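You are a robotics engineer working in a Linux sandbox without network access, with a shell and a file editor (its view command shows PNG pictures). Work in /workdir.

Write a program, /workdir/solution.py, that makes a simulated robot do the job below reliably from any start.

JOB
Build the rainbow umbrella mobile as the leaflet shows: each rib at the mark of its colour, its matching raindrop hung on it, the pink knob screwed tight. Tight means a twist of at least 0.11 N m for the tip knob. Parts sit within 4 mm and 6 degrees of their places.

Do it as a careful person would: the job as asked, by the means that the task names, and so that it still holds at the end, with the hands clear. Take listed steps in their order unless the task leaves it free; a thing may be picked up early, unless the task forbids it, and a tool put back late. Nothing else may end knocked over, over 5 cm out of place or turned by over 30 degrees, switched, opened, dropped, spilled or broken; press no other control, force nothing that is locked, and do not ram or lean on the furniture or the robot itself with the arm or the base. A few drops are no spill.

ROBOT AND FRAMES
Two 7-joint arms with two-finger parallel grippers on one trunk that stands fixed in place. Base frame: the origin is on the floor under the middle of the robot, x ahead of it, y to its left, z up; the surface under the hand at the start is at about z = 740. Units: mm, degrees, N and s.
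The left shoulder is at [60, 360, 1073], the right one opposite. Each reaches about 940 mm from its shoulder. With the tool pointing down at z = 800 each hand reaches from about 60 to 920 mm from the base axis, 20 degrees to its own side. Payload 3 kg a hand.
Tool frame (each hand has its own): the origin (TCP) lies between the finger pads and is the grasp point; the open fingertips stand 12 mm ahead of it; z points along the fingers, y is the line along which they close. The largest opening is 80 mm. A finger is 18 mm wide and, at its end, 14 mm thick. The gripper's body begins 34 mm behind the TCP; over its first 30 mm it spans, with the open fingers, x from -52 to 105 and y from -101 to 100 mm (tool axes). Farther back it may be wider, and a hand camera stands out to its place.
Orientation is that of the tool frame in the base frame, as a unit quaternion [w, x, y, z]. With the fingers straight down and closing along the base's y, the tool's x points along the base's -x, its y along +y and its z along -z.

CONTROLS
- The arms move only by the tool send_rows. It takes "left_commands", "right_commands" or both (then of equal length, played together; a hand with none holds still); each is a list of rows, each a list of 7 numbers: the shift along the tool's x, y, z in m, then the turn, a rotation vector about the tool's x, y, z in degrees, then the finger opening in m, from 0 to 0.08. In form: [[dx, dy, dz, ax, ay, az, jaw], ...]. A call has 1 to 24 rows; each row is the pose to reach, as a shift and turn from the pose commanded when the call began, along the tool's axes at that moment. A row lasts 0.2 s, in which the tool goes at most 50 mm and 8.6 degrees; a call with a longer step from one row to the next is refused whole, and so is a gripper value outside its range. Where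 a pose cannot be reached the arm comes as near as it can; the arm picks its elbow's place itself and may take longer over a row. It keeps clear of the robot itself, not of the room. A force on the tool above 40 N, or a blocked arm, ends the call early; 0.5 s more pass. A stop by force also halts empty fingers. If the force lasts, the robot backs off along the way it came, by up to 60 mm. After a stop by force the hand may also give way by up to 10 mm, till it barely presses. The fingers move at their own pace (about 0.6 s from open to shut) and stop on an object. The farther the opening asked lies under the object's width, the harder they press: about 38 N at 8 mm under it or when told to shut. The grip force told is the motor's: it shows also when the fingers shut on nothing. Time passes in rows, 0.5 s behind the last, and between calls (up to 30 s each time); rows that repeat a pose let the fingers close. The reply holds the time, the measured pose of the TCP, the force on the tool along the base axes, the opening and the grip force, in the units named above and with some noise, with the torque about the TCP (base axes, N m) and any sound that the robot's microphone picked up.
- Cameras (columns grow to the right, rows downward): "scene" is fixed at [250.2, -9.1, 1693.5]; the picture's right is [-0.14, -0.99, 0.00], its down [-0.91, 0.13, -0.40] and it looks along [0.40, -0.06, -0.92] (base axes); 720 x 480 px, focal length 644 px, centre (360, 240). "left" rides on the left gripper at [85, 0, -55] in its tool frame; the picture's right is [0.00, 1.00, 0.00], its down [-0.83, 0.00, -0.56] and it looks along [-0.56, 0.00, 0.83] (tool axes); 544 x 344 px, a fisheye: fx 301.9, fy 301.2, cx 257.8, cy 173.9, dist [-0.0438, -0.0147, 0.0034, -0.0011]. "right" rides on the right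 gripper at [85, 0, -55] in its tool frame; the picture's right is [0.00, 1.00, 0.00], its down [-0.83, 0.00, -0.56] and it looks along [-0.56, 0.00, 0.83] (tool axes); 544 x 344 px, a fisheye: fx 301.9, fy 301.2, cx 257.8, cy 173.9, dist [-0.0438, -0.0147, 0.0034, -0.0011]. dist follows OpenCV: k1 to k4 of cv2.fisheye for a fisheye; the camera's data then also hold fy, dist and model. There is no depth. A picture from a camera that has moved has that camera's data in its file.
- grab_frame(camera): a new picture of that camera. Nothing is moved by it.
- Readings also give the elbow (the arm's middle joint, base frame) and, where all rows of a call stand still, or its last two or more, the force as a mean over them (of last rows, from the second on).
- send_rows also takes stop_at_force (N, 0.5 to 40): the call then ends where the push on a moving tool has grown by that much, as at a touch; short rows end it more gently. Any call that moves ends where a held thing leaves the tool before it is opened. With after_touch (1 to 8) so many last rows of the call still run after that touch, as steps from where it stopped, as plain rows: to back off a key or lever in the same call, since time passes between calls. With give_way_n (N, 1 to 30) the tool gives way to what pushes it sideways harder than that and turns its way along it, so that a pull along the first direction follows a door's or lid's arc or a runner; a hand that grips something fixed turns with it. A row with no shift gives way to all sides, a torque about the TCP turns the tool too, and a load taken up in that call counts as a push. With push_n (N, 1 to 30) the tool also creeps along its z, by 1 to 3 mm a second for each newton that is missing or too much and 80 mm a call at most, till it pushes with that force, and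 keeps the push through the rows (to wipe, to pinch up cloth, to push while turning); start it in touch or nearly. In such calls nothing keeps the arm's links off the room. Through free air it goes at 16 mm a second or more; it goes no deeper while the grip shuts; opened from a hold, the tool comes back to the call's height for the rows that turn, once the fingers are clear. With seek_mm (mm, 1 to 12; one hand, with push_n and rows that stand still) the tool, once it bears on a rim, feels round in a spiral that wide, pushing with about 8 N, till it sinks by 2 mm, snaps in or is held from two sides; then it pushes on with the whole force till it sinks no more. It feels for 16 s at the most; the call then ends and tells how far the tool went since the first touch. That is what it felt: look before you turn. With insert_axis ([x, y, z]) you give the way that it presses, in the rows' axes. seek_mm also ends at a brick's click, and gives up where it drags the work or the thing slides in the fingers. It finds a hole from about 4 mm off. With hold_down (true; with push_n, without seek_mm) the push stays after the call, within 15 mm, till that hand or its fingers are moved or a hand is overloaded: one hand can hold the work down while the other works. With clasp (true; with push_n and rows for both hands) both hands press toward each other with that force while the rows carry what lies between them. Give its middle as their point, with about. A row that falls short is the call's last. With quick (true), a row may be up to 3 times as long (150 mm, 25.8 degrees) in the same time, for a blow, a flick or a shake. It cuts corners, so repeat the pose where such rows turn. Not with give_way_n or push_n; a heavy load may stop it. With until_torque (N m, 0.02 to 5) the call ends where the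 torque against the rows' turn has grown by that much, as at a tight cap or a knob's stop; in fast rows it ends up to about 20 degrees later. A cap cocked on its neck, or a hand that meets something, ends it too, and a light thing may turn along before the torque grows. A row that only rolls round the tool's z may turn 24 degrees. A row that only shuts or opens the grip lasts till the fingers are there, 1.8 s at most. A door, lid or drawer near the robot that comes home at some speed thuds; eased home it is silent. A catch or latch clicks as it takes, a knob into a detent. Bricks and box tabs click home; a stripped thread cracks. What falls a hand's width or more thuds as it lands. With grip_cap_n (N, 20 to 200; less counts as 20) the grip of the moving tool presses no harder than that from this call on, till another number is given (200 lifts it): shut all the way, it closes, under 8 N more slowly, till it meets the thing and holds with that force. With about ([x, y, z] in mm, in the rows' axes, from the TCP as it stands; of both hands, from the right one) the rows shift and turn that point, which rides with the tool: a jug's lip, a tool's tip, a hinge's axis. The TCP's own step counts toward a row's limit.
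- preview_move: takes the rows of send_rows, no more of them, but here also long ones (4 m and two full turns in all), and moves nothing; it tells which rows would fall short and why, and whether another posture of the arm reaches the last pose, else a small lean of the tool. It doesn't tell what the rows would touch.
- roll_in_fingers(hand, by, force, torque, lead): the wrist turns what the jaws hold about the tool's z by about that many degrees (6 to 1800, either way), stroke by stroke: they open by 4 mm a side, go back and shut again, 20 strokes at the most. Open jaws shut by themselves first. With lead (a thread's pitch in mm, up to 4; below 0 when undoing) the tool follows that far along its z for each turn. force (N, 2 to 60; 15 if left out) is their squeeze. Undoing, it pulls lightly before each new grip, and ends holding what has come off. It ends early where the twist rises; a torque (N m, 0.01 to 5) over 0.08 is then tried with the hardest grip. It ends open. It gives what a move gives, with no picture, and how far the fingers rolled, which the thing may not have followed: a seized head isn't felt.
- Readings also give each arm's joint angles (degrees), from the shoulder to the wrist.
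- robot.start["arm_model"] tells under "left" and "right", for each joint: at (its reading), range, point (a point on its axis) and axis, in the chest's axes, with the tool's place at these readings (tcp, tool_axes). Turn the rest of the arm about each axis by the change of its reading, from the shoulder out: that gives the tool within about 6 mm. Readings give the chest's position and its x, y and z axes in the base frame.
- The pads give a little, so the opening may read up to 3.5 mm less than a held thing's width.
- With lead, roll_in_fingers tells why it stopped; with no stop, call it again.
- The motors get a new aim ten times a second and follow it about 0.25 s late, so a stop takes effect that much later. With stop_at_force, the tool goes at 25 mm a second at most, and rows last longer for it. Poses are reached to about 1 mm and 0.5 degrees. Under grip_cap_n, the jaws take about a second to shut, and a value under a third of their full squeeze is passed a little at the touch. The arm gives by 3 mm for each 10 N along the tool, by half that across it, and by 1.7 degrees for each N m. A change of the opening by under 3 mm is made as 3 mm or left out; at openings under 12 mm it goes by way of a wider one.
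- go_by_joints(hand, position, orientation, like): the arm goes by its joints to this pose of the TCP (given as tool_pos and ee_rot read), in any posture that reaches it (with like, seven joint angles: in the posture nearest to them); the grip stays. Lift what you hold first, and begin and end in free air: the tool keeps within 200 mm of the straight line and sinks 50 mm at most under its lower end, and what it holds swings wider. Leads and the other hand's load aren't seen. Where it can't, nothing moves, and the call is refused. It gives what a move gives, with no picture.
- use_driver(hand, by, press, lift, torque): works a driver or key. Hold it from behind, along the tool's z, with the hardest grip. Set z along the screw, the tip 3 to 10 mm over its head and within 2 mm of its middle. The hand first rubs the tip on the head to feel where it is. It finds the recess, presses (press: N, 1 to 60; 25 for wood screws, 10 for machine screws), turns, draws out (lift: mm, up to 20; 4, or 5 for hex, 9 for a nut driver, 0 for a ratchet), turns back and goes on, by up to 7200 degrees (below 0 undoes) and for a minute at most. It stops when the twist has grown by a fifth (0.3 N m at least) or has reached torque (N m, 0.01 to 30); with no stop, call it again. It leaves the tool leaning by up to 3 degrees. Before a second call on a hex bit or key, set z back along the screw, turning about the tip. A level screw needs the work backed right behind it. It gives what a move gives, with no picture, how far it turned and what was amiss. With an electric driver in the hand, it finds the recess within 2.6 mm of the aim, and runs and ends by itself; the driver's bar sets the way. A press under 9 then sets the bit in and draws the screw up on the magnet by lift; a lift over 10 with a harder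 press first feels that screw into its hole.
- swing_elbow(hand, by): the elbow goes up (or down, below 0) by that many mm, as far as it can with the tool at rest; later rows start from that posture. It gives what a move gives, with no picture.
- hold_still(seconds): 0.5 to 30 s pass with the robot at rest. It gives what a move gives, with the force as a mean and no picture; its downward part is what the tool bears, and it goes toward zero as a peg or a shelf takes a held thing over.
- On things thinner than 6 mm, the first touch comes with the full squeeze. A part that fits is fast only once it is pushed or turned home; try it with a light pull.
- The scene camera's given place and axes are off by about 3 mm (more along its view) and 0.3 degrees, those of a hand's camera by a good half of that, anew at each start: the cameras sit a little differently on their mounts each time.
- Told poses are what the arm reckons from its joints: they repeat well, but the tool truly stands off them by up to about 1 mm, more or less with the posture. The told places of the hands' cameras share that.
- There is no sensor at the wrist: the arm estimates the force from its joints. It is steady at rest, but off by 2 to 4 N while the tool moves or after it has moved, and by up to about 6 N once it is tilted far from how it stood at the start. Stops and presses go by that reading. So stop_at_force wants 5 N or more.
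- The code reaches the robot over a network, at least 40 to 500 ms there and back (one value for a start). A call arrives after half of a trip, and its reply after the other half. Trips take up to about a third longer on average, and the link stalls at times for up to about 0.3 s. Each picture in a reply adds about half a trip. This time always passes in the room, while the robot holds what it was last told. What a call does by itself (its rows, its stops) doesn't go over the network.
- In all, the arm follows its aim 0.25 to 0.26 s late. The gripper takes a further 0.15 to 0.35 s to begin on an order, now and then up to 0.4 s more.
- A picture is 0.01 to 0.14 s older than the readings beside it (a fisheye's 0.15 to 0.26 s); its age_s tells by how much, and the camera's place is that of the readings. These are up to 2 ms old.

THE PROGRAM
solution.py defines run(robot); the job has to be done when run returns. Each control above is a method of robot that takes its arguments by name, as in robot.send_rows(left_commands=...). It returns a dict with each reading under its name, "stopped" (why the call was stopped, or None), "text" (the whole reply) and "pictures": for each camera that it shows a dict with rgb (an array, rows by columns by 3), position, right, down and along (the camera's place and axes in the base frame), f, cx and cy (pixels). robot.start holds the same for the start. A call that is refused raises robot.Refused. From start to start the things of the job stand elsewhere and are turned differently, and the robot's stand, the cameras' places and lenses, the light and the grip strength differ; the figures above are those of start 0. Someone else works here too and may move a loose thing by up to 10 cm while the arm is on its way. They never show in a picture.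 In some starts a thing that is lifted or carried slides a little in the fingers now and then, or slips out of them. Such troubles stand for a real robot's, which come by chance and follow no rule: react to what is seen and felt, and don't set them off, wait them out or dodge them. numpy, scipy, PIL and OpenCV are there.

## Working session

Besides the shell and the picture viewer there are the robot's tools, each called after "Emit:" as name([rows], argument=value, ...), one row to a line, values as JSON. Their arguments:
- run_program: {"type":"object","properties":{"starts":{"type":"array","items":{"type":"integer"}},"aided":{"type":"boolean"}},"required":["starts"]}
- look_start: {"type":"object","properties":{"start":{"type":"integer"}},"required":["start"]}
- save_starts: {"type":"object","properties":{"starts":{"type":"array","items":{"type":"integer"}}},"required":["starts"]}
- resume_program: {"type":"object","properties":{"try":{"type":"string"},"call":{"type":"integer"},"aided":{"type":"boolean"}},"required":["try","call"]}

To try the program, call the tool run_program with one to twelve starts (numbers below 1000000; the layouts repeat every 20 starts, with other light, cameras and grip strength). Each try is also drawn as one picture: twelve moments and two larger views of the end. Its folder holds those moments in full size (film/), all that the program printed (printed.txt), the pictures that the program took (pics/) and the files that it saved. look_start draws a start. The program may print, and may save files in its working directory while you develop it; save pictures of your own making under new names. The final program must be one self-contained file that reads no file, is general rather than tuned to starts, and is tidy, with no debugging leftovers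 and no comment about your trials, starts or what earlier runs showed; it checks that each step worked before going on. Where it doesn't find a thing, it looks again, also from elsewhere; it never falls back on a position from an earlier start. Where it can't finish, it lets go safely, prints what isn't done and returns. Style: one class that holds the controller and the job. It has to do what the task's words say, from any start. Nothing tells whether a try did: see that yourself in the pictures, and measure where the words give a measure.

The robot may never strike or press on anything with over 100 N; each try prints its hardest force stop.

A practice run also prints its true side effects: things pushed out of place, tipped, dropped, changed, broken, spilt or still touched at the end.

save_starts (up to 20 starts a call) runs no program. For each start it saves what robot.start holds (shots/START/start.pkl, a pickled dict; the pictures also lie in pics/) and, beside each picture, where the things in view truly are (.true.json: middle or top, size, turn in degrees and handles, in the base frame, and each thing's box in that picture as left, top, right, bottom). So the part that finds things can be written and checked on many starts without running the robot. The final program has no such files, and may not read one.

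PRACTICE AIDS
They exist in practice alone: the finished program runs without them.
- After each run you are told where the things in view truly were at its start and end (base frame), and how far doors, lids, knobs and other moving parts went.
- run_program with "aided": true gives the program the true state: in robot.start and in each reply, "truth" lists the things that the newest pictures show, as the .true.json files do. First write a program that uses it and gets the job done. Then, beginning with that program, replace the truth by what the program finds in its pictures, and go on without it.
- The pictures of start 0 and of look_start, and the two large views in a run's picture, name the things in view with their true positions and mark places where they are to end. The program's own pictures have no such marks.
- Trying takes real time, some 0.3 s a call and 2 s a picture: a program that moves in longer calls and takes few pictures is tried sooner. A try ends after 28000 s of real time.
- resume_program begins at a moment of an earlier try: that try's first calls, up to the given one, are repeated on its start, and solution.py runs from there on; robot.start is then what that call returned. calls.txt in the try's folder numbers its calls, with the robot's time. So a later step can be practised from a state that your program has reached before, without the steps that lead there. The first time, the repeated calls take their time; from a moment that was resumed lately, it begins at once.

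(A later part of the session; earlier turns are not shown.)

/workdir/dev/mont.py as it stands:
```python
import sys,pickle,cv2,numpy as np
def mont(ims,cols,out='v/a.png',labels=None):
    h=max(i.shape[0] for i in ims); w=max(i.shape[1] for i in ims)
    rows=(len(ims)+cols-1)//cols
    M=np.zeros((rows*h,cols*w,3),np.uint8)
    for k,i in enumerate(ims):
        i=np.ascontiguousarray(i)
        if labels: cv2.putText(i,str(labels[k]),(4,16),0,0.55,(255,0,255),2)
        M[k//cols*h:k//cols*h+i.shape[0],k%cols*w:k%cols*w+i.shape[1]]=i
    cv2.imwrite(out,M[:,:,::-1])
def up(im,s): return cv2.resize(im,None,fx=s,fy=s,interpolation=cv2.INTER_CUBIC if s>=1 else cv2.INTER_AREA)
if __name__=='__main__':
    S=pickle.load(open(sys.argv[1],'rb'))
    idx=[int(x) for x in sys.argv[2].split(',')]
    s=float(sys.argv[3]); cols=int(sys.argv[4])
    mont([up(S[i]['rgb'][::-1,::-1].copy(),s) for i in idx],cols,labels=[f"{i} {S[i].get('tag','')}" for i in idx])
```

```bash
cd /workdir && r=runs/015_start211; awk '/===== mount_rib green/,/===== mount_rib blue/' $r/log.txt | cut -c1-230
```

```text
===== mount_rib green rib
#106 send l 3  p [581.3 -13.1 960.5] F [ 0.2 -0.9 -2.7] M 0.0 w 18.7 t 211.3 
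#107 send l 9  p [564.  159.3 959.4] F [-0.1 -1.6 -1.2] M -0.05 w 18.7 t 213.8 
#108 send l 5  p [565.7 159.5 856. ] F [ 0.1 -0.5 -1. ] M 0.05 w 18.7 t 215.4 
#109 picture left
   fit53 rib 3 x4 v1 d [ 0.88 -0.01 -0.66 -0.03  0.03 -0.03] share 0.97 n 497 at [564.4 143.3 756.5  90.    0.    0.1]
   fit54 rib 3 x1 v1 d [-0.08 -0.04 -0.02 -0.06  0.06  0.05] share 0.94 n 121 at [564.5 143.2 756.4  90.1   0.1   0. ]
#110 send l 13 {'stop_at_force': 8.0} p [564.3 159.5 805.9] F [-0.4 -0.7  0.1] M 0.17 w 18.7 t 219.0 
#111 send l 2  p [564.2 159.5 806. ] F [-0.4  0.8  0. ] M 0.17 w 3.7 t 220.5 
#112 send l 4  p [564.4 160.1 830.7] F [ 0.3  0.3 -2. ] M -0.15 w 2.9 t 222.0 
#113 send l 7  p [ 564.3  160.4 1015.2] F [-0.1  0.1 -1.8] M -0.09 w 2.9 t 224.0 
#114 send l 6  p [ 551.    12.3 1015. ] F [-0.4  1.2 -0.8] M -0.03 w 2.9 t 225.9 
#115 picture left
   fit55 stand None x4 v1 d [-0.11 -1.03  0.06 -0.02  0.01 -0.54] share 0.80 n 369 at [552.4 -37.6 828.1 -69.8   0.   -0. ]
   fit56 stand None x1 v1 d [-0.08 -0.16  0.01 -0.    0.    0.32] share 0.96 n 86 at [552.2 -37.6 828.1 -69.5   0.   -0. ]
   far end [ 0.9  -0.    0.07]
#116 send l 5  p [550.5  11.4 917.6] F [-0.5  0.4 -1.2] M 0.02 w 2.9 t 227.8 
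#117 picture left
   fit57 stand None x4 v1 d [-0.31  0.17  0.21 -0.01  0.02 -0.65] share 0.71 n 233 at [552.3 -37.2 828.2 -70.2   0.   -0. ]
   fit58 stand None x1 v1 d [-0.23 -0.1  -0.04  0.    0.    0.67] share 0.90 n 100 at [552.1 -37.  828.2 -69.5   0.   -0. ]
   far end [-0.25 -0.   -0.02]
#118 send l 5  p [557.8  -1.5 907.5] F [ 0.3  3.1 17.3] M -0.06 w 2.6 t 229.8 
#119 send l 3  p [556.   -1.3 903.2] F [ 0.9  2.3 30.4] M 0.05 w 3.1 t 231.1 
#120 send l 3  p [556.5  -1.7 903.3] F [-0.1 -0.1  1.9] M 0.03 w 2.9 t 232.4 STOP stopped in row 3 (left hand): the force on the tool passed its limit at 40 N (the readings
#121 send l 13 {'stop_at_force': 7.0} p [556.6  -1.4 903.4] F [ 0.1 -0.3  0.5] M 0.02 w 2.9 t 234.1 STOP stopped in row 5 (left hand): the force on the tool changed by as much as was asked; the c
#122 send l 4 {'push_n': 10.0, 'seek_mm': 4.0, 'insert_axis': [0.01597448880136353, -0.023331950477085407, 0.9996001379524065]} p [556.1  -1.9 903.5] F [ 2.  -0.2  6.8] M -0.09 w 2.9 t 251.4 
     text: the left tool went since the first touch: [-0.9, -0.4, 0.2]
PRINT green rib: the green rib did not go in
#123 send l 12  p [ 556.8   -1.4 1010.7] F [-0.8 -0.5 -1.9] M -0.05 w 2.9 t 254.4 
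#124 send l 4  p [ 556.7   -1.2 1035.8] F [ 0.3 -0.5 -1.7] M -0.07 w 2.9 t 255.9 
#125 send l 3  p [ 548.6   11.7 1014.8] F [-0.4 -1.5 -1.3] M 0.03 w 2.9 t 257.2 
#126 picture left
   fit59 stand None x4 v1 d [ 0.37  0.02  0.02  0.01 -0.03 -0.81] share 0.75 n 337 at [552.3 -37.4 828.  -70.3  -0.    0. ]
   fit60 stand None x1 v1 d [-0.01 -0.28  0.02 -0.01 -0.    0.78] share 0.94 n 80 at [552.  -37.4 828.  -69.5  -0.    0. ]
   far end None
#127 send l 14  p [ 549.7   82.4 1020.3] F [ 0.1 -1.5 -0.3] M 0.03 w 2.9 t 261.0 
#128 send r 18  p [ 534.7  -82.8 1095.1] F [ 1.8  1.  -0.6] M 0.05 w 37.8 t 265.2 
#129 picture right
#130 send r 18  p [ 340.6 -340.6 1129.8] F [1.5 0.5 0.5] M 0.0 w 37.8 t 269.7 
   fit61 rib 3 x1 v1 d [ 8.51  0.   -2.15  0.    9.83  0.  ] share 0.03 n 5 at [ 541.3   82.6 1022.3  179.8   -9.7  179.9]
   fit62 rib 3 x1 v1 d [-7.26  0.01  0.68 -0.01 17.08  0.  ] share 0.10 n 15 at [ 557.1   82.6 1019.5  179.8  -17.   179.9]
   fit63 rib 3 x1 v1 d [ 1.41  0.04 13.83  0.   22.38  0.06] share 0.82 n 137 at [ 548.4   82.7 1006.4  179.8  -22.3  179.9]
   fit64 rib 3 x1 v1 d [ 1.4   0.05 13.83  0.01 12.39  0.06] share 0.81 n 136 at [ 548.4   82.7 1006.4  179.7  -12.3  179.9]
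   fit65 rib 3 x1 v1 d [ 1.41  0.05 13.83  0.02  2.39  0.05] share 0.80 n 135 at [ 548.4   82.7 1006.4  179.7   -2.3  179.9]
   fit66 rib 3 x1 v1 d [ 1.4   0.06 13.87  0.03 -7.59  0.05] share 0.81 n 136 at [ 548.4   82.7 1006.3  179.7    7.7  179.9]
   fit67 rib 3 x1 v1 d [  1.39   0.06  13.87   0.04 -17.58   0.05] share 0.81 n 136 at [ 548.4   82.7 1006.3  179.7   17.7  179.9]
   fit68 rib 3 x1 v1 d [  1.39   0.07  13.88   0.06 -27.57   0.04] share 0.81 n 136 at [ 548.4   82.7 1006.3  179.7   27.7  179.9]
   fit69 rib 3 x1 v1 d [-1.52  0.01  1.9  -0.    5.87  0.  ] share 0.10 n 15 at [ 551.3   82.6 1018.3  179.8   -5.8  179.9]
#131 picture left
   far end [0.88 0.   0.03]
#132 send l 14  p [ 550.4   10.5 1015. ] F [-0.8  0.3 -1.2] M -0.08 w 2.9 t 273.6 
#133 picture left
   fit70 stand None x4 v1 d [ 0.31  0.14  0.04 -0.01 -0.02 -0.8 ] share 0.75 n 349 at [552.2 -37.7 828.  -70.3  -0.   -0. ]
   fit71 stand None x1 v1 d [-0.07 -0.27  0.02 -0.   -0.    0.57] share 0.96 n 92 at [552.  -37.7 828.1 -69.8  -0.   -0. ]
   far end [ 0.01 -0.    0.  ]
#134 send l 4  p [549.2   9.9 931.7] F [ 0.3 -0.5 -0.8] M 0.06 w 2.9 t 275.4 
#135 picture left
   fit72 stand None x4 v1 d [-0.26  0.6   0.   -0.01 -0.01 -0.82] share 0.66 n 239 at [552.4 -37.3 828.  -70.6  -0.   -0. ]
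   fit73 stand None x1 v1 d [-0.21 -0.29  0.01 -0.01 -0.    0.92] share 0.95 n 101 at [552.1 -37.2 828.  -69.7  -0.   -0. ]
   far end None
#136 send l 4  p [ 548.9    9.8 1014.7] F [-0.5  0.  -2.2] M -0.1 w 2.9 t 277.1 
#137 send l 14  p [ 549.4   82.1 1020.8] F [-0.5 -0.7 -0.9] M -0.04 w 2.9 t 280.6 
#138 send r 18  p [ 533.   -81.9 1094.2] F [ 1.4 -0.3 -1.2] M 0.07 w 37.8 t 284.9 
#139 picture right
#140 send r 18  p [ 339.4 -339.8 1129.5] F [ 0.1 -0.4 -0.2] M -0.04 w 37.8 t 289.4 
   fit74 rib 3 x1 v1 d [ 4.95 -0.04  9.82  0.01 -8.29 -0.  ] share 0.08 n 13 at [ 544.6   82.1 1011.   179.7    8.5  179.8]
   fit75 rib 3 x1 v1 d [-0.64 -0.05  1.04  0.01 29.53 -0.  ] share 0.76 n 128 at [ 550.1   82.  1019.8  179.9  -29.3  179.7]
   fit76 rib 3 x1 v1 d [-1.07  0.09  0.46 -0.02 20.05  0.06] share 0.82 n 138 at [ 550.6   82.2 1020.3  179.8  -19.8  179.7]
   fit77 rib 3 x1 v1 d [-1.12  0.12  0.54 -0.01 10.11  0.06] share 0.82 n 137 at [ 550.6   82.2 1020.3  179.7   -9.9  179.8]
   fit78 rib 3 x1 v1 d [-1.01  0.05  0.36  0.02 -0.01  0.06] share 0.82 n 138 at [ 550.5   82.2 1020.4  179.7    0.2  179.8]
   fit79 rib 3 x1 v1 d [-1.13  0.13  0.55  0.01 -9.87  0.07] share 0.82 n 138 at [ 550.6   82.2 1020.3  179.7   10.1  179.8]
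   fit80 rib 3 x1 v1 d [ -1.08   0.1    0.47   0.03 -19.92   0.06] share 0.82 n 137 at [ 550.6   82.2 1020.3  179.6   20.2  179.8]
   fit81 rib 3 x1 v1 d [ -1.15   0.14   0.57   0.04 -29.85   0.06] share 0.82 n 138 at [ 550.6   82.2 1020.2  179.6   30.1  179.8]
   fit82 rib 3 x1 v1 d [-1.31  0.03 -7.8  -0.   -0.71  0.  ] share 0.09 n 14 at [ 550.8   82.1 1028.6  179.8    0.9  179.8]
#141 picture left
   far end [0.61 0.   0.02]
#142 send l 14  p [ 549.9   11.3 1014.6] F [-0.7  0.  -1.4] M -0.05 w 2.9 t 293.3 
#143 picture left
   fit83 stand None x4 v1 d [ 0.45  0.4   0.04  0.   -0.02 -0.5 ] share 0.77 n 357 at [552.6 -37.4 828.  -70.2  -0.    0. ]
   fit84 stand None x1 v1 d [-0.12 -0.33  0.02 -0.   -0.    0.57] share 0.96 n 97 at [552.3 -37.4 828.1 -69.6  -0.   -0. ]
   far end [0.32 0.   0.01]
#144 send l 4  p [549.9  10.3 932. ] F [-0.5  0.2  0.2] M 0.05 w 2.9 t 295.1 
#145 picture left
   fit85 stand None x4 v1 d [-0.16  0.16  0.03 -0.01 -0.01 -1.  ] share 0.67 n 244 at [552.4 -37.2 828.  -70.6  -0.   -0. ]
   fit86 stand None x1 v1 d [-0.22 -0.29 -0.02 -0.    0.    1.02] share 0.95 n 108 at [552.  -37.1 828.  -69.6  -0.   -0. ]
   far end [ 0.24 -0.    0.01]
#146 send l 5  p [554.9  -1.9 911.3] F [ 0.  -0.3 -1.6] M 0.09 w 2.9 t 297.1 
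#147 send l 3  p [556.   -2.4 911.4] F [-0.6 -0.3 -1.2] M 0.01 w 2.9 t 298.4 
#148 send l 3  p [554.9  -3.1 910.2] F [ 0.9 -0.4 -0.9] M -0.04 w 2.9 t 299.6 
#149 send l 19 {'stop_at_force': 7.0} p [555.5  -2.8 890.9] F [-0.7 -2.1  1.5] M 0.14 w 2.9 t 304.1 
#150 send l 2  p [555.4  -2.3 890.4] F [-0.7 -0.3 -0.2] M 0.14 w 15.8 t 305.5 
#151 send l 6  p [555.4  -0.8 935.3] F [-1.  -1.3 -1.8] M -0.08 w 15.8 t 307.5 
#152 picture left
   fit87 stand None x4 v1 d [ 0.7   0.51  0.04 -0.   -0.03 -1.05] share 0.65 n 244 at [552.7 -37.6 828.  -70.6  -0.   -0. ]
   fit88 stand None x1 v1 d [-0.13 -0.04 -0.01 -0.   -0.    1.08] share 0.88 n 105 at [552.7 -37.5 828.  -69.5  -0.   -0. ]
   fit89 rib 3 x1 v1 d [ 0.17 -0.31  0.1  -0.12  0.82  0.25] share 1.00 n 132 at [554.9 -16.4 828.1  85.    2.3  -0.1]
===== mount_rib teal rib
#153 send l 3  p [555.2  -0.7 960.4] F [ 0.4  0.3 -1.4] M -0.1 w 18.7 t 309.1 
#154 send l 7  p [668.7 160.1 960.4] F [-0.3 -1.2 -1.7] M 0.01 w 18.7 t 311.2 
#155 send l 5  p [670.1 158.6 855.4] F [-0.3 -0.1 -0.3] M 0.09 w 18.7 t 312.8 
#156 picture left
   fit90 rib 4 x3 v1 d [ 0.42 -0.22 -0.85 -0.07  0.04 -0.04] share 0.96 n 374 at [669.6 142.9 756.   90.    0.    0.1]
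   fit91 rib 4 x1 v1 d [ 0.05  0.03  0.01  0.06 -0.15 -0.11] share 1.00 n 138 at [669.6 143.  756.1  89.9  -0.1   0.1]
#157 send l 13 {'stop_at_force': 8.0} p [669.5 160.6 805.4] F [-0.7  0.3 -0.7] M 0.12 w 18.7 t 316.4 
#158 send l 2  p [669.5 160.6 805.5] F [-1.   0.3 -0.7] M 0.12 w 3.7 t 317.8 
#159 send l 4  p [669.2 160.  830.7] F [-0.2 -0.4 -2.5] M -0.08 w 3.7 t 319.3 
#160 send l 7  p [ 668.7  159.6 1015. ] F [-0.5 -0.3 -1.8] M 0.01 w 0.0 t 321.5 STOP stopped in row 7 (left hand): the held thing left the tool; the commanded pose is now the 
     text: heard: thud
PRINT teal rib: the left hand did not get where it should
#161 send l 4  p [ 668.3  158.8 1064.7] F [ 0.  -1.2 -1.4] M -0.06 w 18.0 t 323.0 
#162 picture left
   fit92 rib 4 x3 v1 d [ 0.27  0.01 -1.03 -0.05  0.01 -0.02] share 0.61 n 237 at [668.5 142.2 964.5  89.8  -0.1   0.1]
   fit93 rib 4 x1 v1 d [ 0.  0.  0. -0.  0.  0.] share 0.00 n 0 at [668.5 142.2 964.5  89.8  -0.1   0.1]
PRINT teal rib: the teal rib is not to be seen
#163 picture left
   fit94 rib 4 x3 v1 d [ 0.33  0.05 -0.93 -0.05  0.01 -0.02] share 0.61 n 236 at [668.5 142.3 964.6  89.8  -0.1   0.1]
   fit95 rib 4 x1 v1 d [ 0.  0.  0.  0.  0. -0.] share 0.00 n 0 at [668.5 142.3 964.6  89.8  -0.1   0.1]
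PRINT teal rib: the teal rib is not to be seen
```

```bash
cd /workdir && r=runs/015_start216; awk '/===== mount_rib orange/,/===== mount_rib yellow/' $r/log.txt | cut -c1-230; awk '/===== put_ring/,/===== start_knob/' $r/log.txt | cut -c1-230
```

```text
===== mount_rib orange rib
#65 send l 3  p [596.8 -94.1 959.5] F [-2.3  0.8 -0.3] M -0.07 w 18.8 t 119.2 
#66 send l 6  p [649.9  60.2 961.5] F [-0.5 -1.3 -0.8] M -0.05 w 18.8 t 121.0 
#67 send l 5  p [649.5  60.5 855.5] F [-1.   0.6  0.6] M -0.01 w 18.8 t 122.6 
#68 picture left
   fit35 rib 1 x6 v1 d [-0.12 -0.48 -0.76 -0.08  0.04  0.17] share 0.96 n 731 at [649.7  43.3 756.1  90.   -0.   -0. ]
   fit36 rib 1 x1 v1 d [-0.06 -0.05 -0.02 -0.2  -0.12 -0.03] share 0.99 n 137 at [649.8  43.2 756.1  90.   -0.1  -0.2]
#69 send l 13 {'stop_at_force': 8.0} p [649.4  60.3 805.9] F [-0.9 -0.7 -0.1] M 0.08 w 18.8 t 126.0 
#70 send l 2  p [649.4  60.3 805.9] F [-1.  -0.6 -0.1] M 0.07 w 3.8 t 127.3 
#71 send l 4  p [649.6  60.2 830.5] F [-0.8 -0.9 -2.1] M 0.0 w 3.8 t 128.7 
#72 send l 7  p [ 647.9   59.7 1014.7] F [-3.   0.5 -2.1] M -0.08 w 3.8 t 130.7 
#73 send l 7  p [ 552.  -100.7 1015.1] F [-1.7  0.   0. ] M -0.02 w 3.8 t 132.7 
#74 picture left
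   fit37 stand None x2 v1 d [-0.78 -0.71  0.09 -0.02 -0.   -0.17] share 0.94 n 240 at [ 590.2 -134.5  828.1   79.1   -0.    -0. ]
   fit38 stand None x1 v1 d [-0.03  0.12  0.02  0.    0.01  0.55] share 0.94 n 101 at [ 590.  -134.6  828.1   79.6    0.    -0. ]
   far end [-0.42  0.   -0.03]
#75 send l 5  p [ 551.5 -100.6  917.4] F [-3.1 -0.1  0.1] M 0.19 w 3.8 t 134.4 
#76 picture left
   fit39 stand None x2 v1 d [ 0.71  1.45  0.12 -0.03 -0.02 -1.34] share 0.86 n 207 at [ 588.7 -133.6  828.1   78.3   -0.    -0. ]
   fit40 stand None x1 v1 d [ 0.01  0.25 -0.04 -0.    0.    0.89] share 0.94 n 108 at [ 588.5 -133.5  828.1   79.2   -0.    -0. ]
   far end [-0.04  0.   -0.  ]
#77 send l 5  p [ 563.5 -104.3  896.2] F [-2.3  1.1 -0.4] M 0.14 w 3.8 t 136.1 
#78 send l 3  p [ 563.4 -104.4  896.5] F [-2.3  1.2 -0.5] M 0.14 w 3.8 t 137.3 
#79 send l 20 {'stop_at_force': 7.0} p [ 563.2 -104.1  877. ] F [ 1.4 -2.1  0.9] M 0.12 w 3.8 t 141.9 
#80 send l 2  p [ 562.8 -103.3  876.6] F [-0.9 -0.2  0.1] M -0.06 w 15.7 t 143.2 
#81 send l 6  p [ 562.2 -103.5  920.8] F [-1.5 -0.3 -1.5] M -0.07 w 15.7 t 145.0 
#82 picture left
   fit41 stand None x2 v1 d [-0.06 -0.49  0.07 -0.03 -0.01 -0.75] share 0.87 n 227 at [ 589.  -133.7  828.1   78.4   -0.    -0. ]
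   fit42 stand None x1 v1 d [-0.04  0.27 -0.02  0.    0.    0.81] share 0.96 n 114 at [ 588.7 -133.7  828.    79.2   -0.    -0. ]
   fit43 rib 1 x1 v1 d [-1.06  0.96 -0.07  2.86  0.27 -0.03] share 0.53 n 81 at [ 575.  -119.2  828.   130.6    1.8    2.8]
PRINT orange rib: the orange rib is not to be seen in its slot
#83 send l 2  p [ 562.2 -103.6  920.8] F [-1.4 -0.2 -1.5] M -0.07 w 23.8 t 146.6 
#84 send l 6  p [ 562.7 -103.6  960.6] F [-2.3 -0.6 -0.8] M -0.03 w 23.8 t 148.3 
#85 send l 3  p [ 564.  -104.1  926.6] F [-2.2 -0.5  0.3] M 0.12 w 17.7 t 149.5 
#86 picture left
   fit44 rib 1 x6 v1 d [-0.95 -0.   -0.2  -0.05  0.04  0.05] share 0.86 n 462 at [ 575.7 -118.6  827.3  131.     0.6    0.1]
   fit45 rib 1 x1 v1 d [ 0.02 -0.01 -0.   -0.23  0.04 -0.08] share 0.93 n 129 at [ 575.7 -118.6  827.3  130.9    0.7   -0.2]
#87 send l 13 {'stop_at_force': 8.0} p [ 563.6 -106.2  876. ] F [-2.1 -0.3 -1.1] M 0.08 w 17.7 t 152.9 
#88 send l 2  p [ 563.8 -106.   876. ] F [-1.6  0.4 -1.1] M 0.08 w 3.8 t 154.3 
#89 send l 4  p [ 563.6 -105.8  900.7] F [-2.1 -0.4 -2.3] M -0.07 w 3.8 t 155.6 
#90 send l 5  p [ 563.2 -105.7 1015.1] F [-2.2  0.6 -1.2] M 0.03 w 3.8 t 157.2 
#91 send l 3  p [ 551.3 -100.4 1015.1] F [-1.4  0.9 -1.6] M 0.16 w 3.8 t 158.4 
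#92 picture left
   fit46 stand None x2 v1 d [-0.43 -0.28  0.   -0.04 -0.01 -0.83] share 0.92 n 236 at [ 588.9 -134.1  828.    78.4   -0.    -0. ]
   fit47 stand None x1 v1 d [ 0.02 -0.06  0.    0.    0.    0.63] share 0.94 n 102 at [ 589.  -134.1  828.    79.    -0.    -0. ]
   far end [ 0.38 -0.    0.03]
#93 send l 5  p [ 552.2 -100.7  916.6] F [-2.2  0.9  0.2] M 0.15 w 3.8 t 160.1 
#94 picture left
   fit48 stand None x2 v1 d [ 0.22  0.63  0.1  -0.02 -0.02 -0.77] share 0.84 n 204 at [ 588.4 -133.8  828.1   78.2   -0.    -0. ]
   fit49 stand None x1 v1 d [ 0.05  0.26 -0.03  0.    0.01  0.95] share 0.91 n 106 at [ 588.1 -133.7  828.1   79.2   -0.    -0. ]
   far end [-0.17  0.   -0.01]
#95 send l 5  p [ 563.5 -105.3  896.1] F [-2.3 -0.3  0.3] M 0.22 w 3.8 t 161.8 
#96 send l 20 {'stop_at_force': 7.0} p [ 563.2 -105.4  889.4] F [-1.2 -0.8  0.6] M 0.3 w 3.8 t 164.7 STOP stopped in row 11 (left hand): the force on the tool changed by as much as was asked; the 
#97 send l 4 {'push_n': 10.0, 'seek_mm': 4.0, 'insert_axis': [0.0018159527852275837, -0.0008379782125664731, 0.9999980000519983]} p [ 565.2 -104.5  875.5] F [-1.4  0.   1.3] M -0.03 w 3.8 t 170.1 STOP stopped in row 4 (left hand):
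     text: the left tool went since the first touch: [1.9, 1.0, -13.9]
#98 send l 2  p [ 565.2 -104.5  875.4] F [-0.9  0.6  0.1] M -0.04 w 15.7 t 171.2 
#99 send l 6  p [ 565.6 -104.8  920.5] F [-1.9 -1.1 -0.3] M -0.12 w 15.7 t 173.0 
#100 picture left
   fit50 stand None x2 v1 d [ 0.18 -0.9   0.13 -0.02 -0.01 -0.8 ] share 0.87 n 224 at [ 589.1 -133.7  828.1   78.4   -0.    -0. ]
   fit51 stand None x1 v1 d [-0.03  0.32 -0.03 -0.    0.    0.81] share 0.96 n 114 at [ 588.7 -133.7  828.1   79.2   -0.    -0. ]
   fit52 rib 1 x1 v1 d [-1.1   0.18 -0.19  3.22  1.56 -0.33] share 0.55 n 83 at [ 575.7 -118.7  827.9  130.3    3.1    3.2]
===== mount_rib yellow rib
===== put_ring ring
#200 send l 4  p [ 623.3 -113.5  959.7] F [-1.4  0.6 -1.4] M -0.04 w 15.7 t 374.0 
#201 send l 21  p [ 338.   339.7 1129.4] F [ 0.  -1.3 -1.1] M 0.14 w 15.7 t 378.8 
#202 send r 12  p [ 710.2 -481.6  960.4] F [-0.2  0.8  0.8] M -0.17 w 49.9 t 381.8 
#203 send r 6  p [ 710.4 -479.4  804.8] F [ 0.2 -0.5  1.8] M -0.09 w 49.9 t 383.6 
#204 picture right
   fit102 ring 8 x1 v1 d [ 0.06  0.07  0.23  0.   -0.01  0.  ] share 1.00 n 82 at [ 709.9 -480.5  740.2   15.1   -0.     0. ]
#205 send r 13 {'stop_at_force': 8.0} p [ 710.  -480.7  754.3] F [1.  0.3 1.5] M -0.08 w 49.9 t 386.9 
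#206 send r 2  p [ 710.  -480.7  754.3] F [1.  0.2 1.6] M -0.09 w 35.7 t 388.8 
#207 send r 7  p [ 709.2 -479.8  960.7] F [-0.3  1.1 -0.9] M -0.25 w 35.7 t 390.7 
#208 send r 11  p [ 591.6 -129.8  958.2] F [ 0.5 -0.2  1.5] M -0.21 w 35.7 t 393.5 
#209 picture right
   fit103 stand None x8 v1 d [-1.22  0.36  0.67 -0.06  0.    0.26] share 0.70 n 537 at [ 590.6 -131.4  828.7   82.9    0.    -0.1]
   fit104 stand None x1 v1 d [-0.59  0.2  -0.03 -0.   -0.   -0.05] share 1.00 n 32 at [ 590.3 -132.   828.6   82.8   -0.    -0.1]
   fit105 ring 8 x1 v1 d [ 3.44 -0.65  0.08  0.04  5.9  -0.  ] share 0.45 n 30 at [ 591.8 -133.3  958.1  -97.5   -5.6 -179.9]
#210 send r 11  p [ 711.  -481.3  960.2] F [0.4 0.2 0.5] M -0.11 w 35.7 t 396.6 
#211 send r 7  p [ 709.  -480.1  769.3] F [ 0.7 -0.4  0.7] M -0.09 w 35.7 t 398.6 
#212 send r 8 {'stop_at_force': 7.0} p [ 709.8 -480.4  756.7] F [1.3 0.8 1.3] M -0.19 w 35.7 t 400.5 STOP stopped in row 7 (right hand): the force on the tool changed by as much as was asked; the 
#213 send r 2  p [ 710.7 -481.   756.5] F [1.  1.  1.8] M -0.19 w 49.6 t 401.9 
PRINT ring: the ring slid in the fingers
#214 send r 2  p [ 710.7 -481.   756.4] F [1.1 1.1 1.8] M -0.18 w 57.7 t 403.1 
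#215 send r 19  p [ 709.1 -481.1  960.3] F [0.2 0.3 0.5] M -0.21 w 57.7 t 407.5 
#216 send r 6  p [ 710.5 -480.   804.7] F [0.  0.4 1. ] M -0.13 w 49.6 t 409.3 
#217 picture right
   fit106 ring 8 x1 v1 d [-0.  0.  0. -0. -0. -0.] share 0.00 n 0 at [ 709.8 -480.3  740.    15.1    0.     0. ]
   fit107 ring 8 x1 v1 d [11.72  9.37  0.03 -0.    0.    0.  ] share 0.68 n 21 at [ 745.7 -398.6  740.     0.     0.    -0. ]
   fit108 ring 8 x1 v1 d [-1.57 11.14  0.02 -0.   -0.    0.  ] share 0.67 n 6 at [ 646.4 -396.9  740.     0.    -0.    -0. ]
   fit109 ring 8 x1 v1 d [-5.6  10.89  0.03 -0.    0.    0.  ] share 0.81 n 17 at [ 552.4 -397.1  740.     0.     0.    -0. ]
   fit110 ring 8 x1 v1 d [0. 0. 0. 0. 0. 0.] share 0.00 n 0 at [ 742. -308.  740.   -0.    0.    0.]
PRINT ring: the ring is not to be seen
#218 send r 2  p [ 710.5 -479.9  804.6] F [0.  0.4 0.9] M -0.13 w 57.7 t 411.0 
#219 send r 15  p [ 710.4 -479.9  959.9] F [-0.1  0.1 -1.1] M -0.15 w 57.7 t 414.6 
#220 send r 6  p [ 710.  -480.5  805. ] F [ 0.2 -0.2  0.7] M -0.14 w 49.6 t 416.4 
#221 picture right
   fit111 ring 8 x1 v1 d [-0.  0.  0. -0. -0. -0.] share 0.00 n 0 at [ 709.8 -480.3  740.    15.1    0.     0. ]
   fit112 ring 8 x1 v1 d [-1.92 10.93  0.02 -0.   -0.    0.  ] share 0.55 n 6 at [ 646.1 -397.1  740.     0.    -0.    -0. ]
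   fit113 ring 8 x1 v1 d [ 4.78 11.02  0.02 -0.    0.    0.  ] share 0.55 n 6 at [ 738.8 -397.   740.    -0.     0.    -0. ]
   fit114 ring 8 x1 v1 d [-3.94 10.99  0.03 -0.    0.    0.  ] share 0.78 n 18 at [ 552.1 -397.   740.     0.     0.    -0. ]
   fit115 ring 8 x1 v1 d [0. 0. 0. 0. 0. 0.] share 0.00 n 0 at [ 742. -310.  740.   -0.    0.    0.]
PRINT ring: the ring is not to be seen
#222 send r 2  p [ 709.9 -480.4  805. ] F [ 0.3 -0.1  0.7] M -0.15 w 57.7 t 418.1 
#223 send r 15  p [ 709.7 -480.   959.4] F [ 0.6  0.2 -1.2] M -0.34 w 57.7 t 421.7 
```

```bash
cd /workdir && python3 dev/rp.py pics 015_start211 115,117,126,133,135,129 3 1 && cp v/a.png v/b.png && python3 dev/rp.py pics 015_start216 82,100,204,209,217,221 3 1
```

```text
(no output)
```

View /workdir/v/b.png

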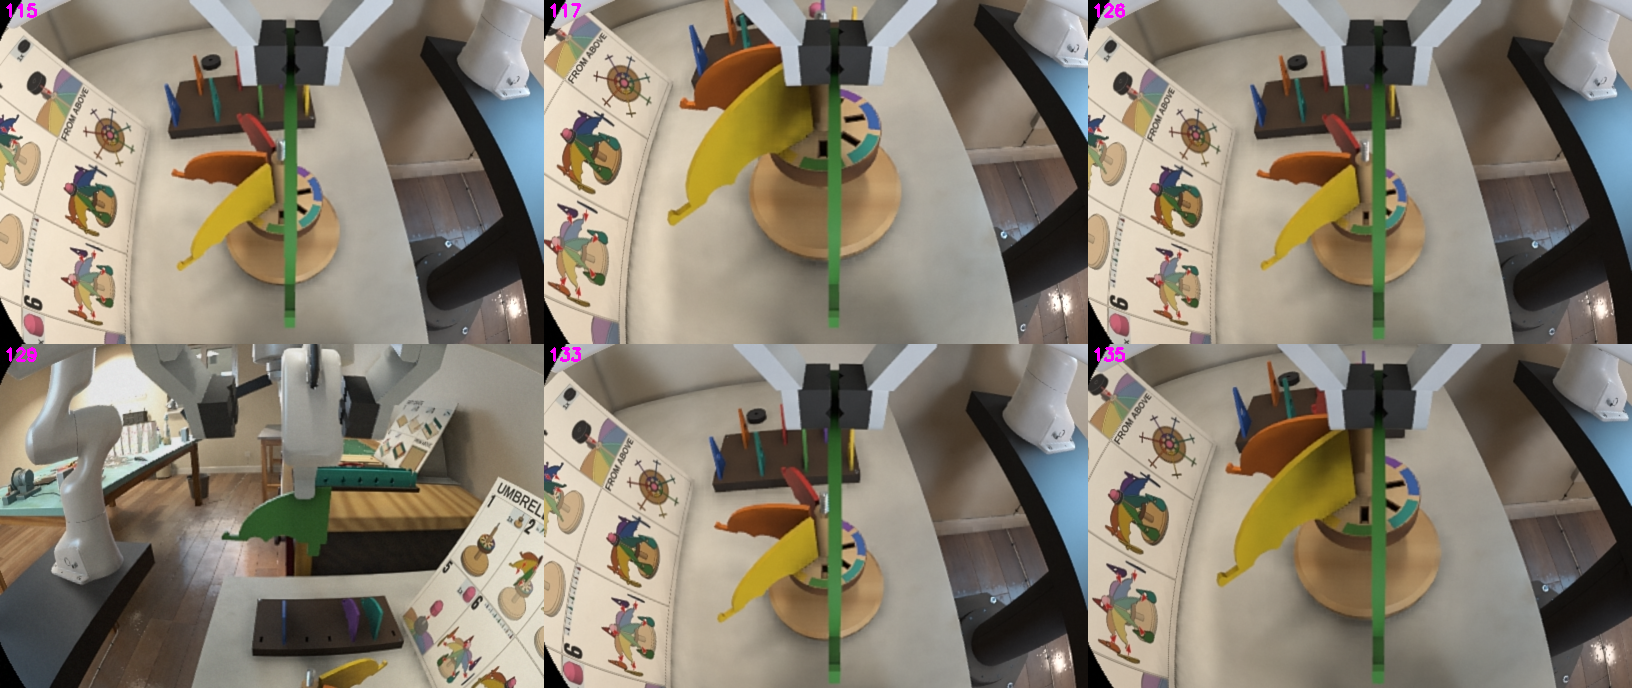

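View /workdir/v/a.png

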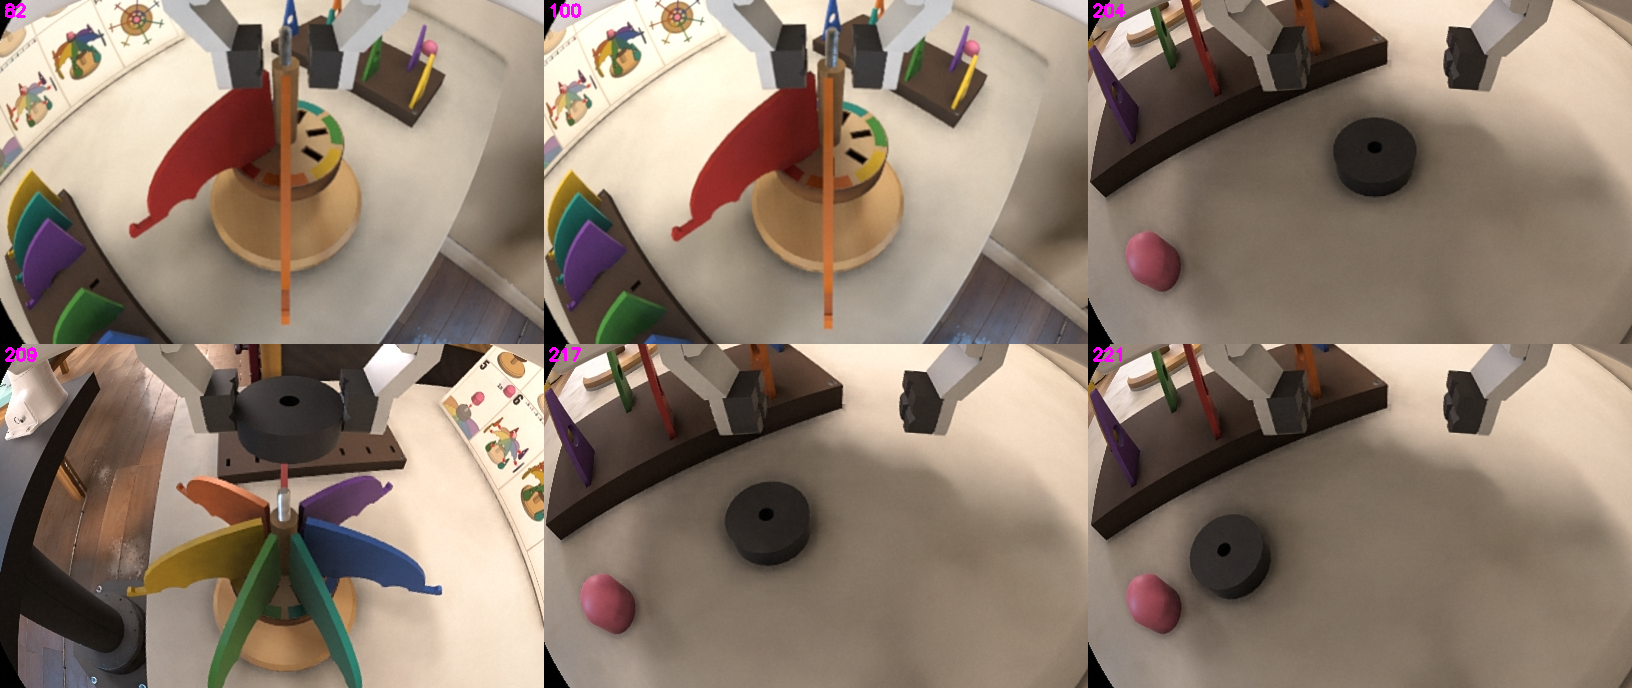

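```bash
cd /workdir && r=runs/015_start201; awk '/===== mount_rib orange/,/===== mount_rib yellow/' $r/log.txt | grep -v "share 0.[01]" | cut -c1-170 | head -70
```

```text
===== mount_rib orange rib
#63 send l 3  p [520.7  -7.2 960. ] F [-1.1  0.4 -0.8] M -0.01 w 18.7 t 121.7 
#64 send l 8  p [598.6 159.8 960.1] F [-1.6 -0.5  0.9] M -0.04 w 18.7 t 124.0 
#65 send l 5  p [599.5 160.4 857.1] F [-1.3  0.8  1. ] M -0.07 w 18.7 t 125.7 
#66 picture left
   fit35 rib 1 x6 v1 d [ 1.16 -0.66 -1.62 -0.01 -0.04 -0.15] share 0.91 n 686 at [599.9 143.8 756.3  89.9  -0.    0.1]
   fit36 rib 1 x1 v1 d [-0.03  0.03 -0.01 -0.   -0.04  0.02] share 0.93 n 128 at [599.8 143.8 756.3  90.   -0.    0.1]
#67 send l 13 {'stop_at_force': 8.0} p [599.8 160.2 805.4] F [-2.7  1.3  0.9] M -0.14 w 18.7 t 129.3 
#68 send l 2  p [599.8 160.4 805.6] F [-1.5  0.1  1. ] M -0.04 w 3.9 t 130.6 
#69 send l 4  p [600.  160.5 830.2] F [-1.3 -0.7  0.2] M -0.06 w 3.9 t 132.1 
#70 send l 7  p [ 600.   160.9 1015.6] F [-0.8  1.1  1.4] M -0.07 w 3.9 t 134.2 
#71 send l 14  p [ 499.2  -48.  1014.7] F [-1.   1.2  1.6] M -0.05 w 3.9 t 137.7 
#72 picture left
   fit37 stand None x2 v1 d [-0.49  0.23  0.06  0.    0.   -0.1 ] share 0.92 n 230 at [547.9 -35.2 828.1 135.2   0.    0. ]
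   fit38 stand None x1 v1 d [-0.26  0.19  0.02  0.    0.    0.28] share 0.97 n 100 at [548.  -35.6 828.1 135.4   0.    0. ]
   far end None
#73 send l 6  p [ 548.4   84.1 1019.7] F [-0.6 -1.4  1.5] M -0.05 w 3.9 t 139.9 
#74 send r 18  p [ 533.8  -80.8 1095.8] F [-1.3 -0.5 -1.5] M -0.14 w 38.0 t 144.2 
#75 picture right
#76 send r 18  p [ 339.6 -340.2 1129.7] F [-0.1  1.2 -0.4] M -0.17 w 38.0 t 148.8 
   fit39 rib 1 x1 v1 d [ 12.79  -0.02  -1.87   0.01 -11.68  -0.01] share 0.24 n 36 at [ 535.8   83.9 1021.6 -179.5   11.6 -179.9]
   fit41 rib 1 x1 v1 d [-0.67  0.12  0.36 -0.01 19.29 -0.03] share 0.68 n 111 at [ 549.3   84.1 1019.3 -179.5  -19.4 -179.9]
   fit42 rib 1 x1 v1 d [-0.69  0.12  0.42 -0.02  9.36 -0.03] share 0.66 n 108 at [ 549.3   84.1 1019.3 -179.5   -9.5 -179.9]
   fit43 rib 1 x1 v1 d [-0.68  0.12  0.38 -0.03 -0.67 -0.02] share 0.66 n 108 at [ 549.3   84.1 1019.3 -179.5    0.6 -179.9]
   fit44 rib 1 x1 v1 d [ -0.69   0.13   0.38  -0.04 -10.67  -0.01] share 0.66 n 109 at [ 549.3   84.1 1019.3 -179.5   10.6 -179.9]
   fit46 rib 1 x1 v1 d [-2.49  0.    5.84 -0.    9.88  0.  ] share 0.20 n 32 at [ 551.1   84.  1013.9 -179.6  -10.  -179.9]
   fit47 rib 1 x1 v1 d [-4.4  -0.08 -2.44  0.   -5.88 -0.  ] share 0.22 n 34 at [ 553.    84.  1022.1 -179.5    5.8 -179.9]
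#77 picture left
   far end [1.1  0.   0.12]
#78 send l 6  p [ 499.1  -48.8 1015.2] F [1.1 0.2 0.4] M -0.09 w 3.9 t 151.1 
#79 picture left
   fit48 stand None x2 v1 d [ 0.13 -0.29  0.09  0.02  0.   -0.49] share 0.96 n 237 at [548.1 -35.3 828.1 135.    0.    0. ]
   fit49 stand None x1 v1 d [-0.3   0.3   0.01  0.    0.    0.1 ] share 0.97 n 95 at [548.1 -35.7 828.1 135.1   0.    0. ]
   far end None
#80 send l 6  p [ 549.6   84.  1019.9] F [-0.4  0.4 -0.9] M -0.08 w 3.9 t 153.3 
#81 send r 18  p [ 533.6  -81.1 1094.6] F [-0.4 -0.3 -1. ] M -0.21 w 38.0 t 157.6 
#82 picture right
#83 send r 18  p [ 338.5 -339.8 1128.9] F [-0.6  0.9 -0.3] M -0.1 w 38.0 t 162.1 
   fit52 rib 1 x1 v1 d [-0.8   0.04 -0.31 -0.   20.08 -0.05] share 0.66 n 108 at [ 550.5   84.  1020.1 -179.6  -20.4  180. ]
   fit53 rib 1 x1 v1 d [-0.81  0.03 -0.28 -0.01 10.11 -0.04] share 0.66 n 108 at [ 550.5   84.  1020.1 -179.6  -10.5  180. ]
   fit54 rib 1 x1 v1 d [-0.81  0.06 -0.32 -0.03  0.08 -0.05] share 0.66 n 108 at [ 550.5   84.1 1020.1 -179.6   -0.4  180. ]
   fit55 rib 1 x1 v1 d [-0.82  0.06 -0.31 -0.04 -9.91 -0.04] share 0.66 n 108 at [ 550.5   84.1 1020.1 -179.6    9.6  180. ]
   fit58 rib 1 x1 v1 d [-3.92 -0.02 -1.77  0.   -5.26  0.  ] share 0.20 n 31 at [ 553.6   84.  1021.5 -179.7    4.9  180. ]
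#84 picture left
   far end [ 0.88 -0.    0.09]
#85 send l 6  p [ 499.2  -48.5 1014.8] F [1.3 0.7 0.2] M -0.02 w 3.9 t 164.4 
#86 picture left
   fit59 stand None x2 v1 d [ 0.12 -0.21  0.1   0.01  0.   -0.17] share 0.90 n 222 at [548.1 -35.5 828.1 134.9   0.    0. ]
   fit60 stand None x1 v1 d [-0.31  0.22  0.01 -0.    0.    0.29] share 0.99 n 92 at [548.2 -35.8 828.1 135.2   0.    0. ]
   far end None
#87 send l 6  p [ 548.1   84.2 1020.2] F [-0.3  0.1  1.3] M -0.15 w 3.9 t 166.7 
#88 send r 18  p [ 533.6  -81.8 1094.3] F [-1.  -0.8 -1.7] M -0.26 w 38.0 t 170.9 
#89 picture right
#90 send r 18  p [ 340.4 -339.7 1131.1] F [ 0.6  1.2 -1.9] M -0.07 w 38.0 t 175.5 
   fit63 rib 1 x1 v1 d [-0.55  0.24 -0.29 -0.04 19.75 -0.05] share 0.72 n 117 at [ 548.7   84.8 1020.4 -179.4  -20.   179.6]
   fit64 rib 1 x1 v1 d [-0.56  0.23 -0.29 -0.05  9.76 -0.04] share 0.72 n 117 at [ 548.8   84.8 1020.4 -179.4  -10.   179.6]
   fit65 rib 1 x1 v1 d [-0.59  0.22 -0.23 -0.05 -0.17 -0.03] share 0.71 n 116 at [ 548.8   84.8 1020.3 -179.5   -0.1  179.6]
   fit66 rib 1 x1 v1 d [ -0.59   0.22  -0.22  -0.06 -10.15  -0.02] share 0.72 n 117 at [ 548.8   84.8 1020.3 -179.6    9.9  179.6]
   fit67 rib 1 x1 v1 d [-6.99  0.03 -6.47  0.    3.58  0.01] share 0.24 n 36 at [ 555.2   84.6 1026.5 -179.5   -3.8  179.7]
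   fit68 rib 1 x1 v1 d [-2.51 -0.08  8.17  0.   11.29 -0.  ] share 0.24 n 40 at [ 550.7   84.6 1011.9 -179.5  -11.5  179.7]
#91 picture left
   far end [0.71 0.   0.07]
PRINT orange rib: the orange rib slid in the fingers
#92 send l 4  p [ 548.1   84.4 1045.2] F [-1.1  0.1  0.1] M 0.0 w 3.9 t 177.4 
#93 send l 6  p [ 499.9  -48.8 1015. ] F [ 0.  -0.4  0.8] M -0.04 w 3.9 t 179.3 
#94 picture left
   fit70 stand None x2 v1 d [ 0.17 -0.18  0.1   0.01  0.01 -0.27] share 0.94 n 229 at [548.2 -35.6 828.1 134.9   0.    0. ]
   fit71 stand None x1 v1 d [-0.25  0.28  0.01 -0.    0.    0.14] share 0.99 n 94 at [548.2 -36.  828.1 135.    0.    0. ]
   far end None
#95 send l 6  p [ 549.1   83.8 1020.8] F [0.1 1.3 0.8] M -0.04 w 3.9 t 181.5 
```

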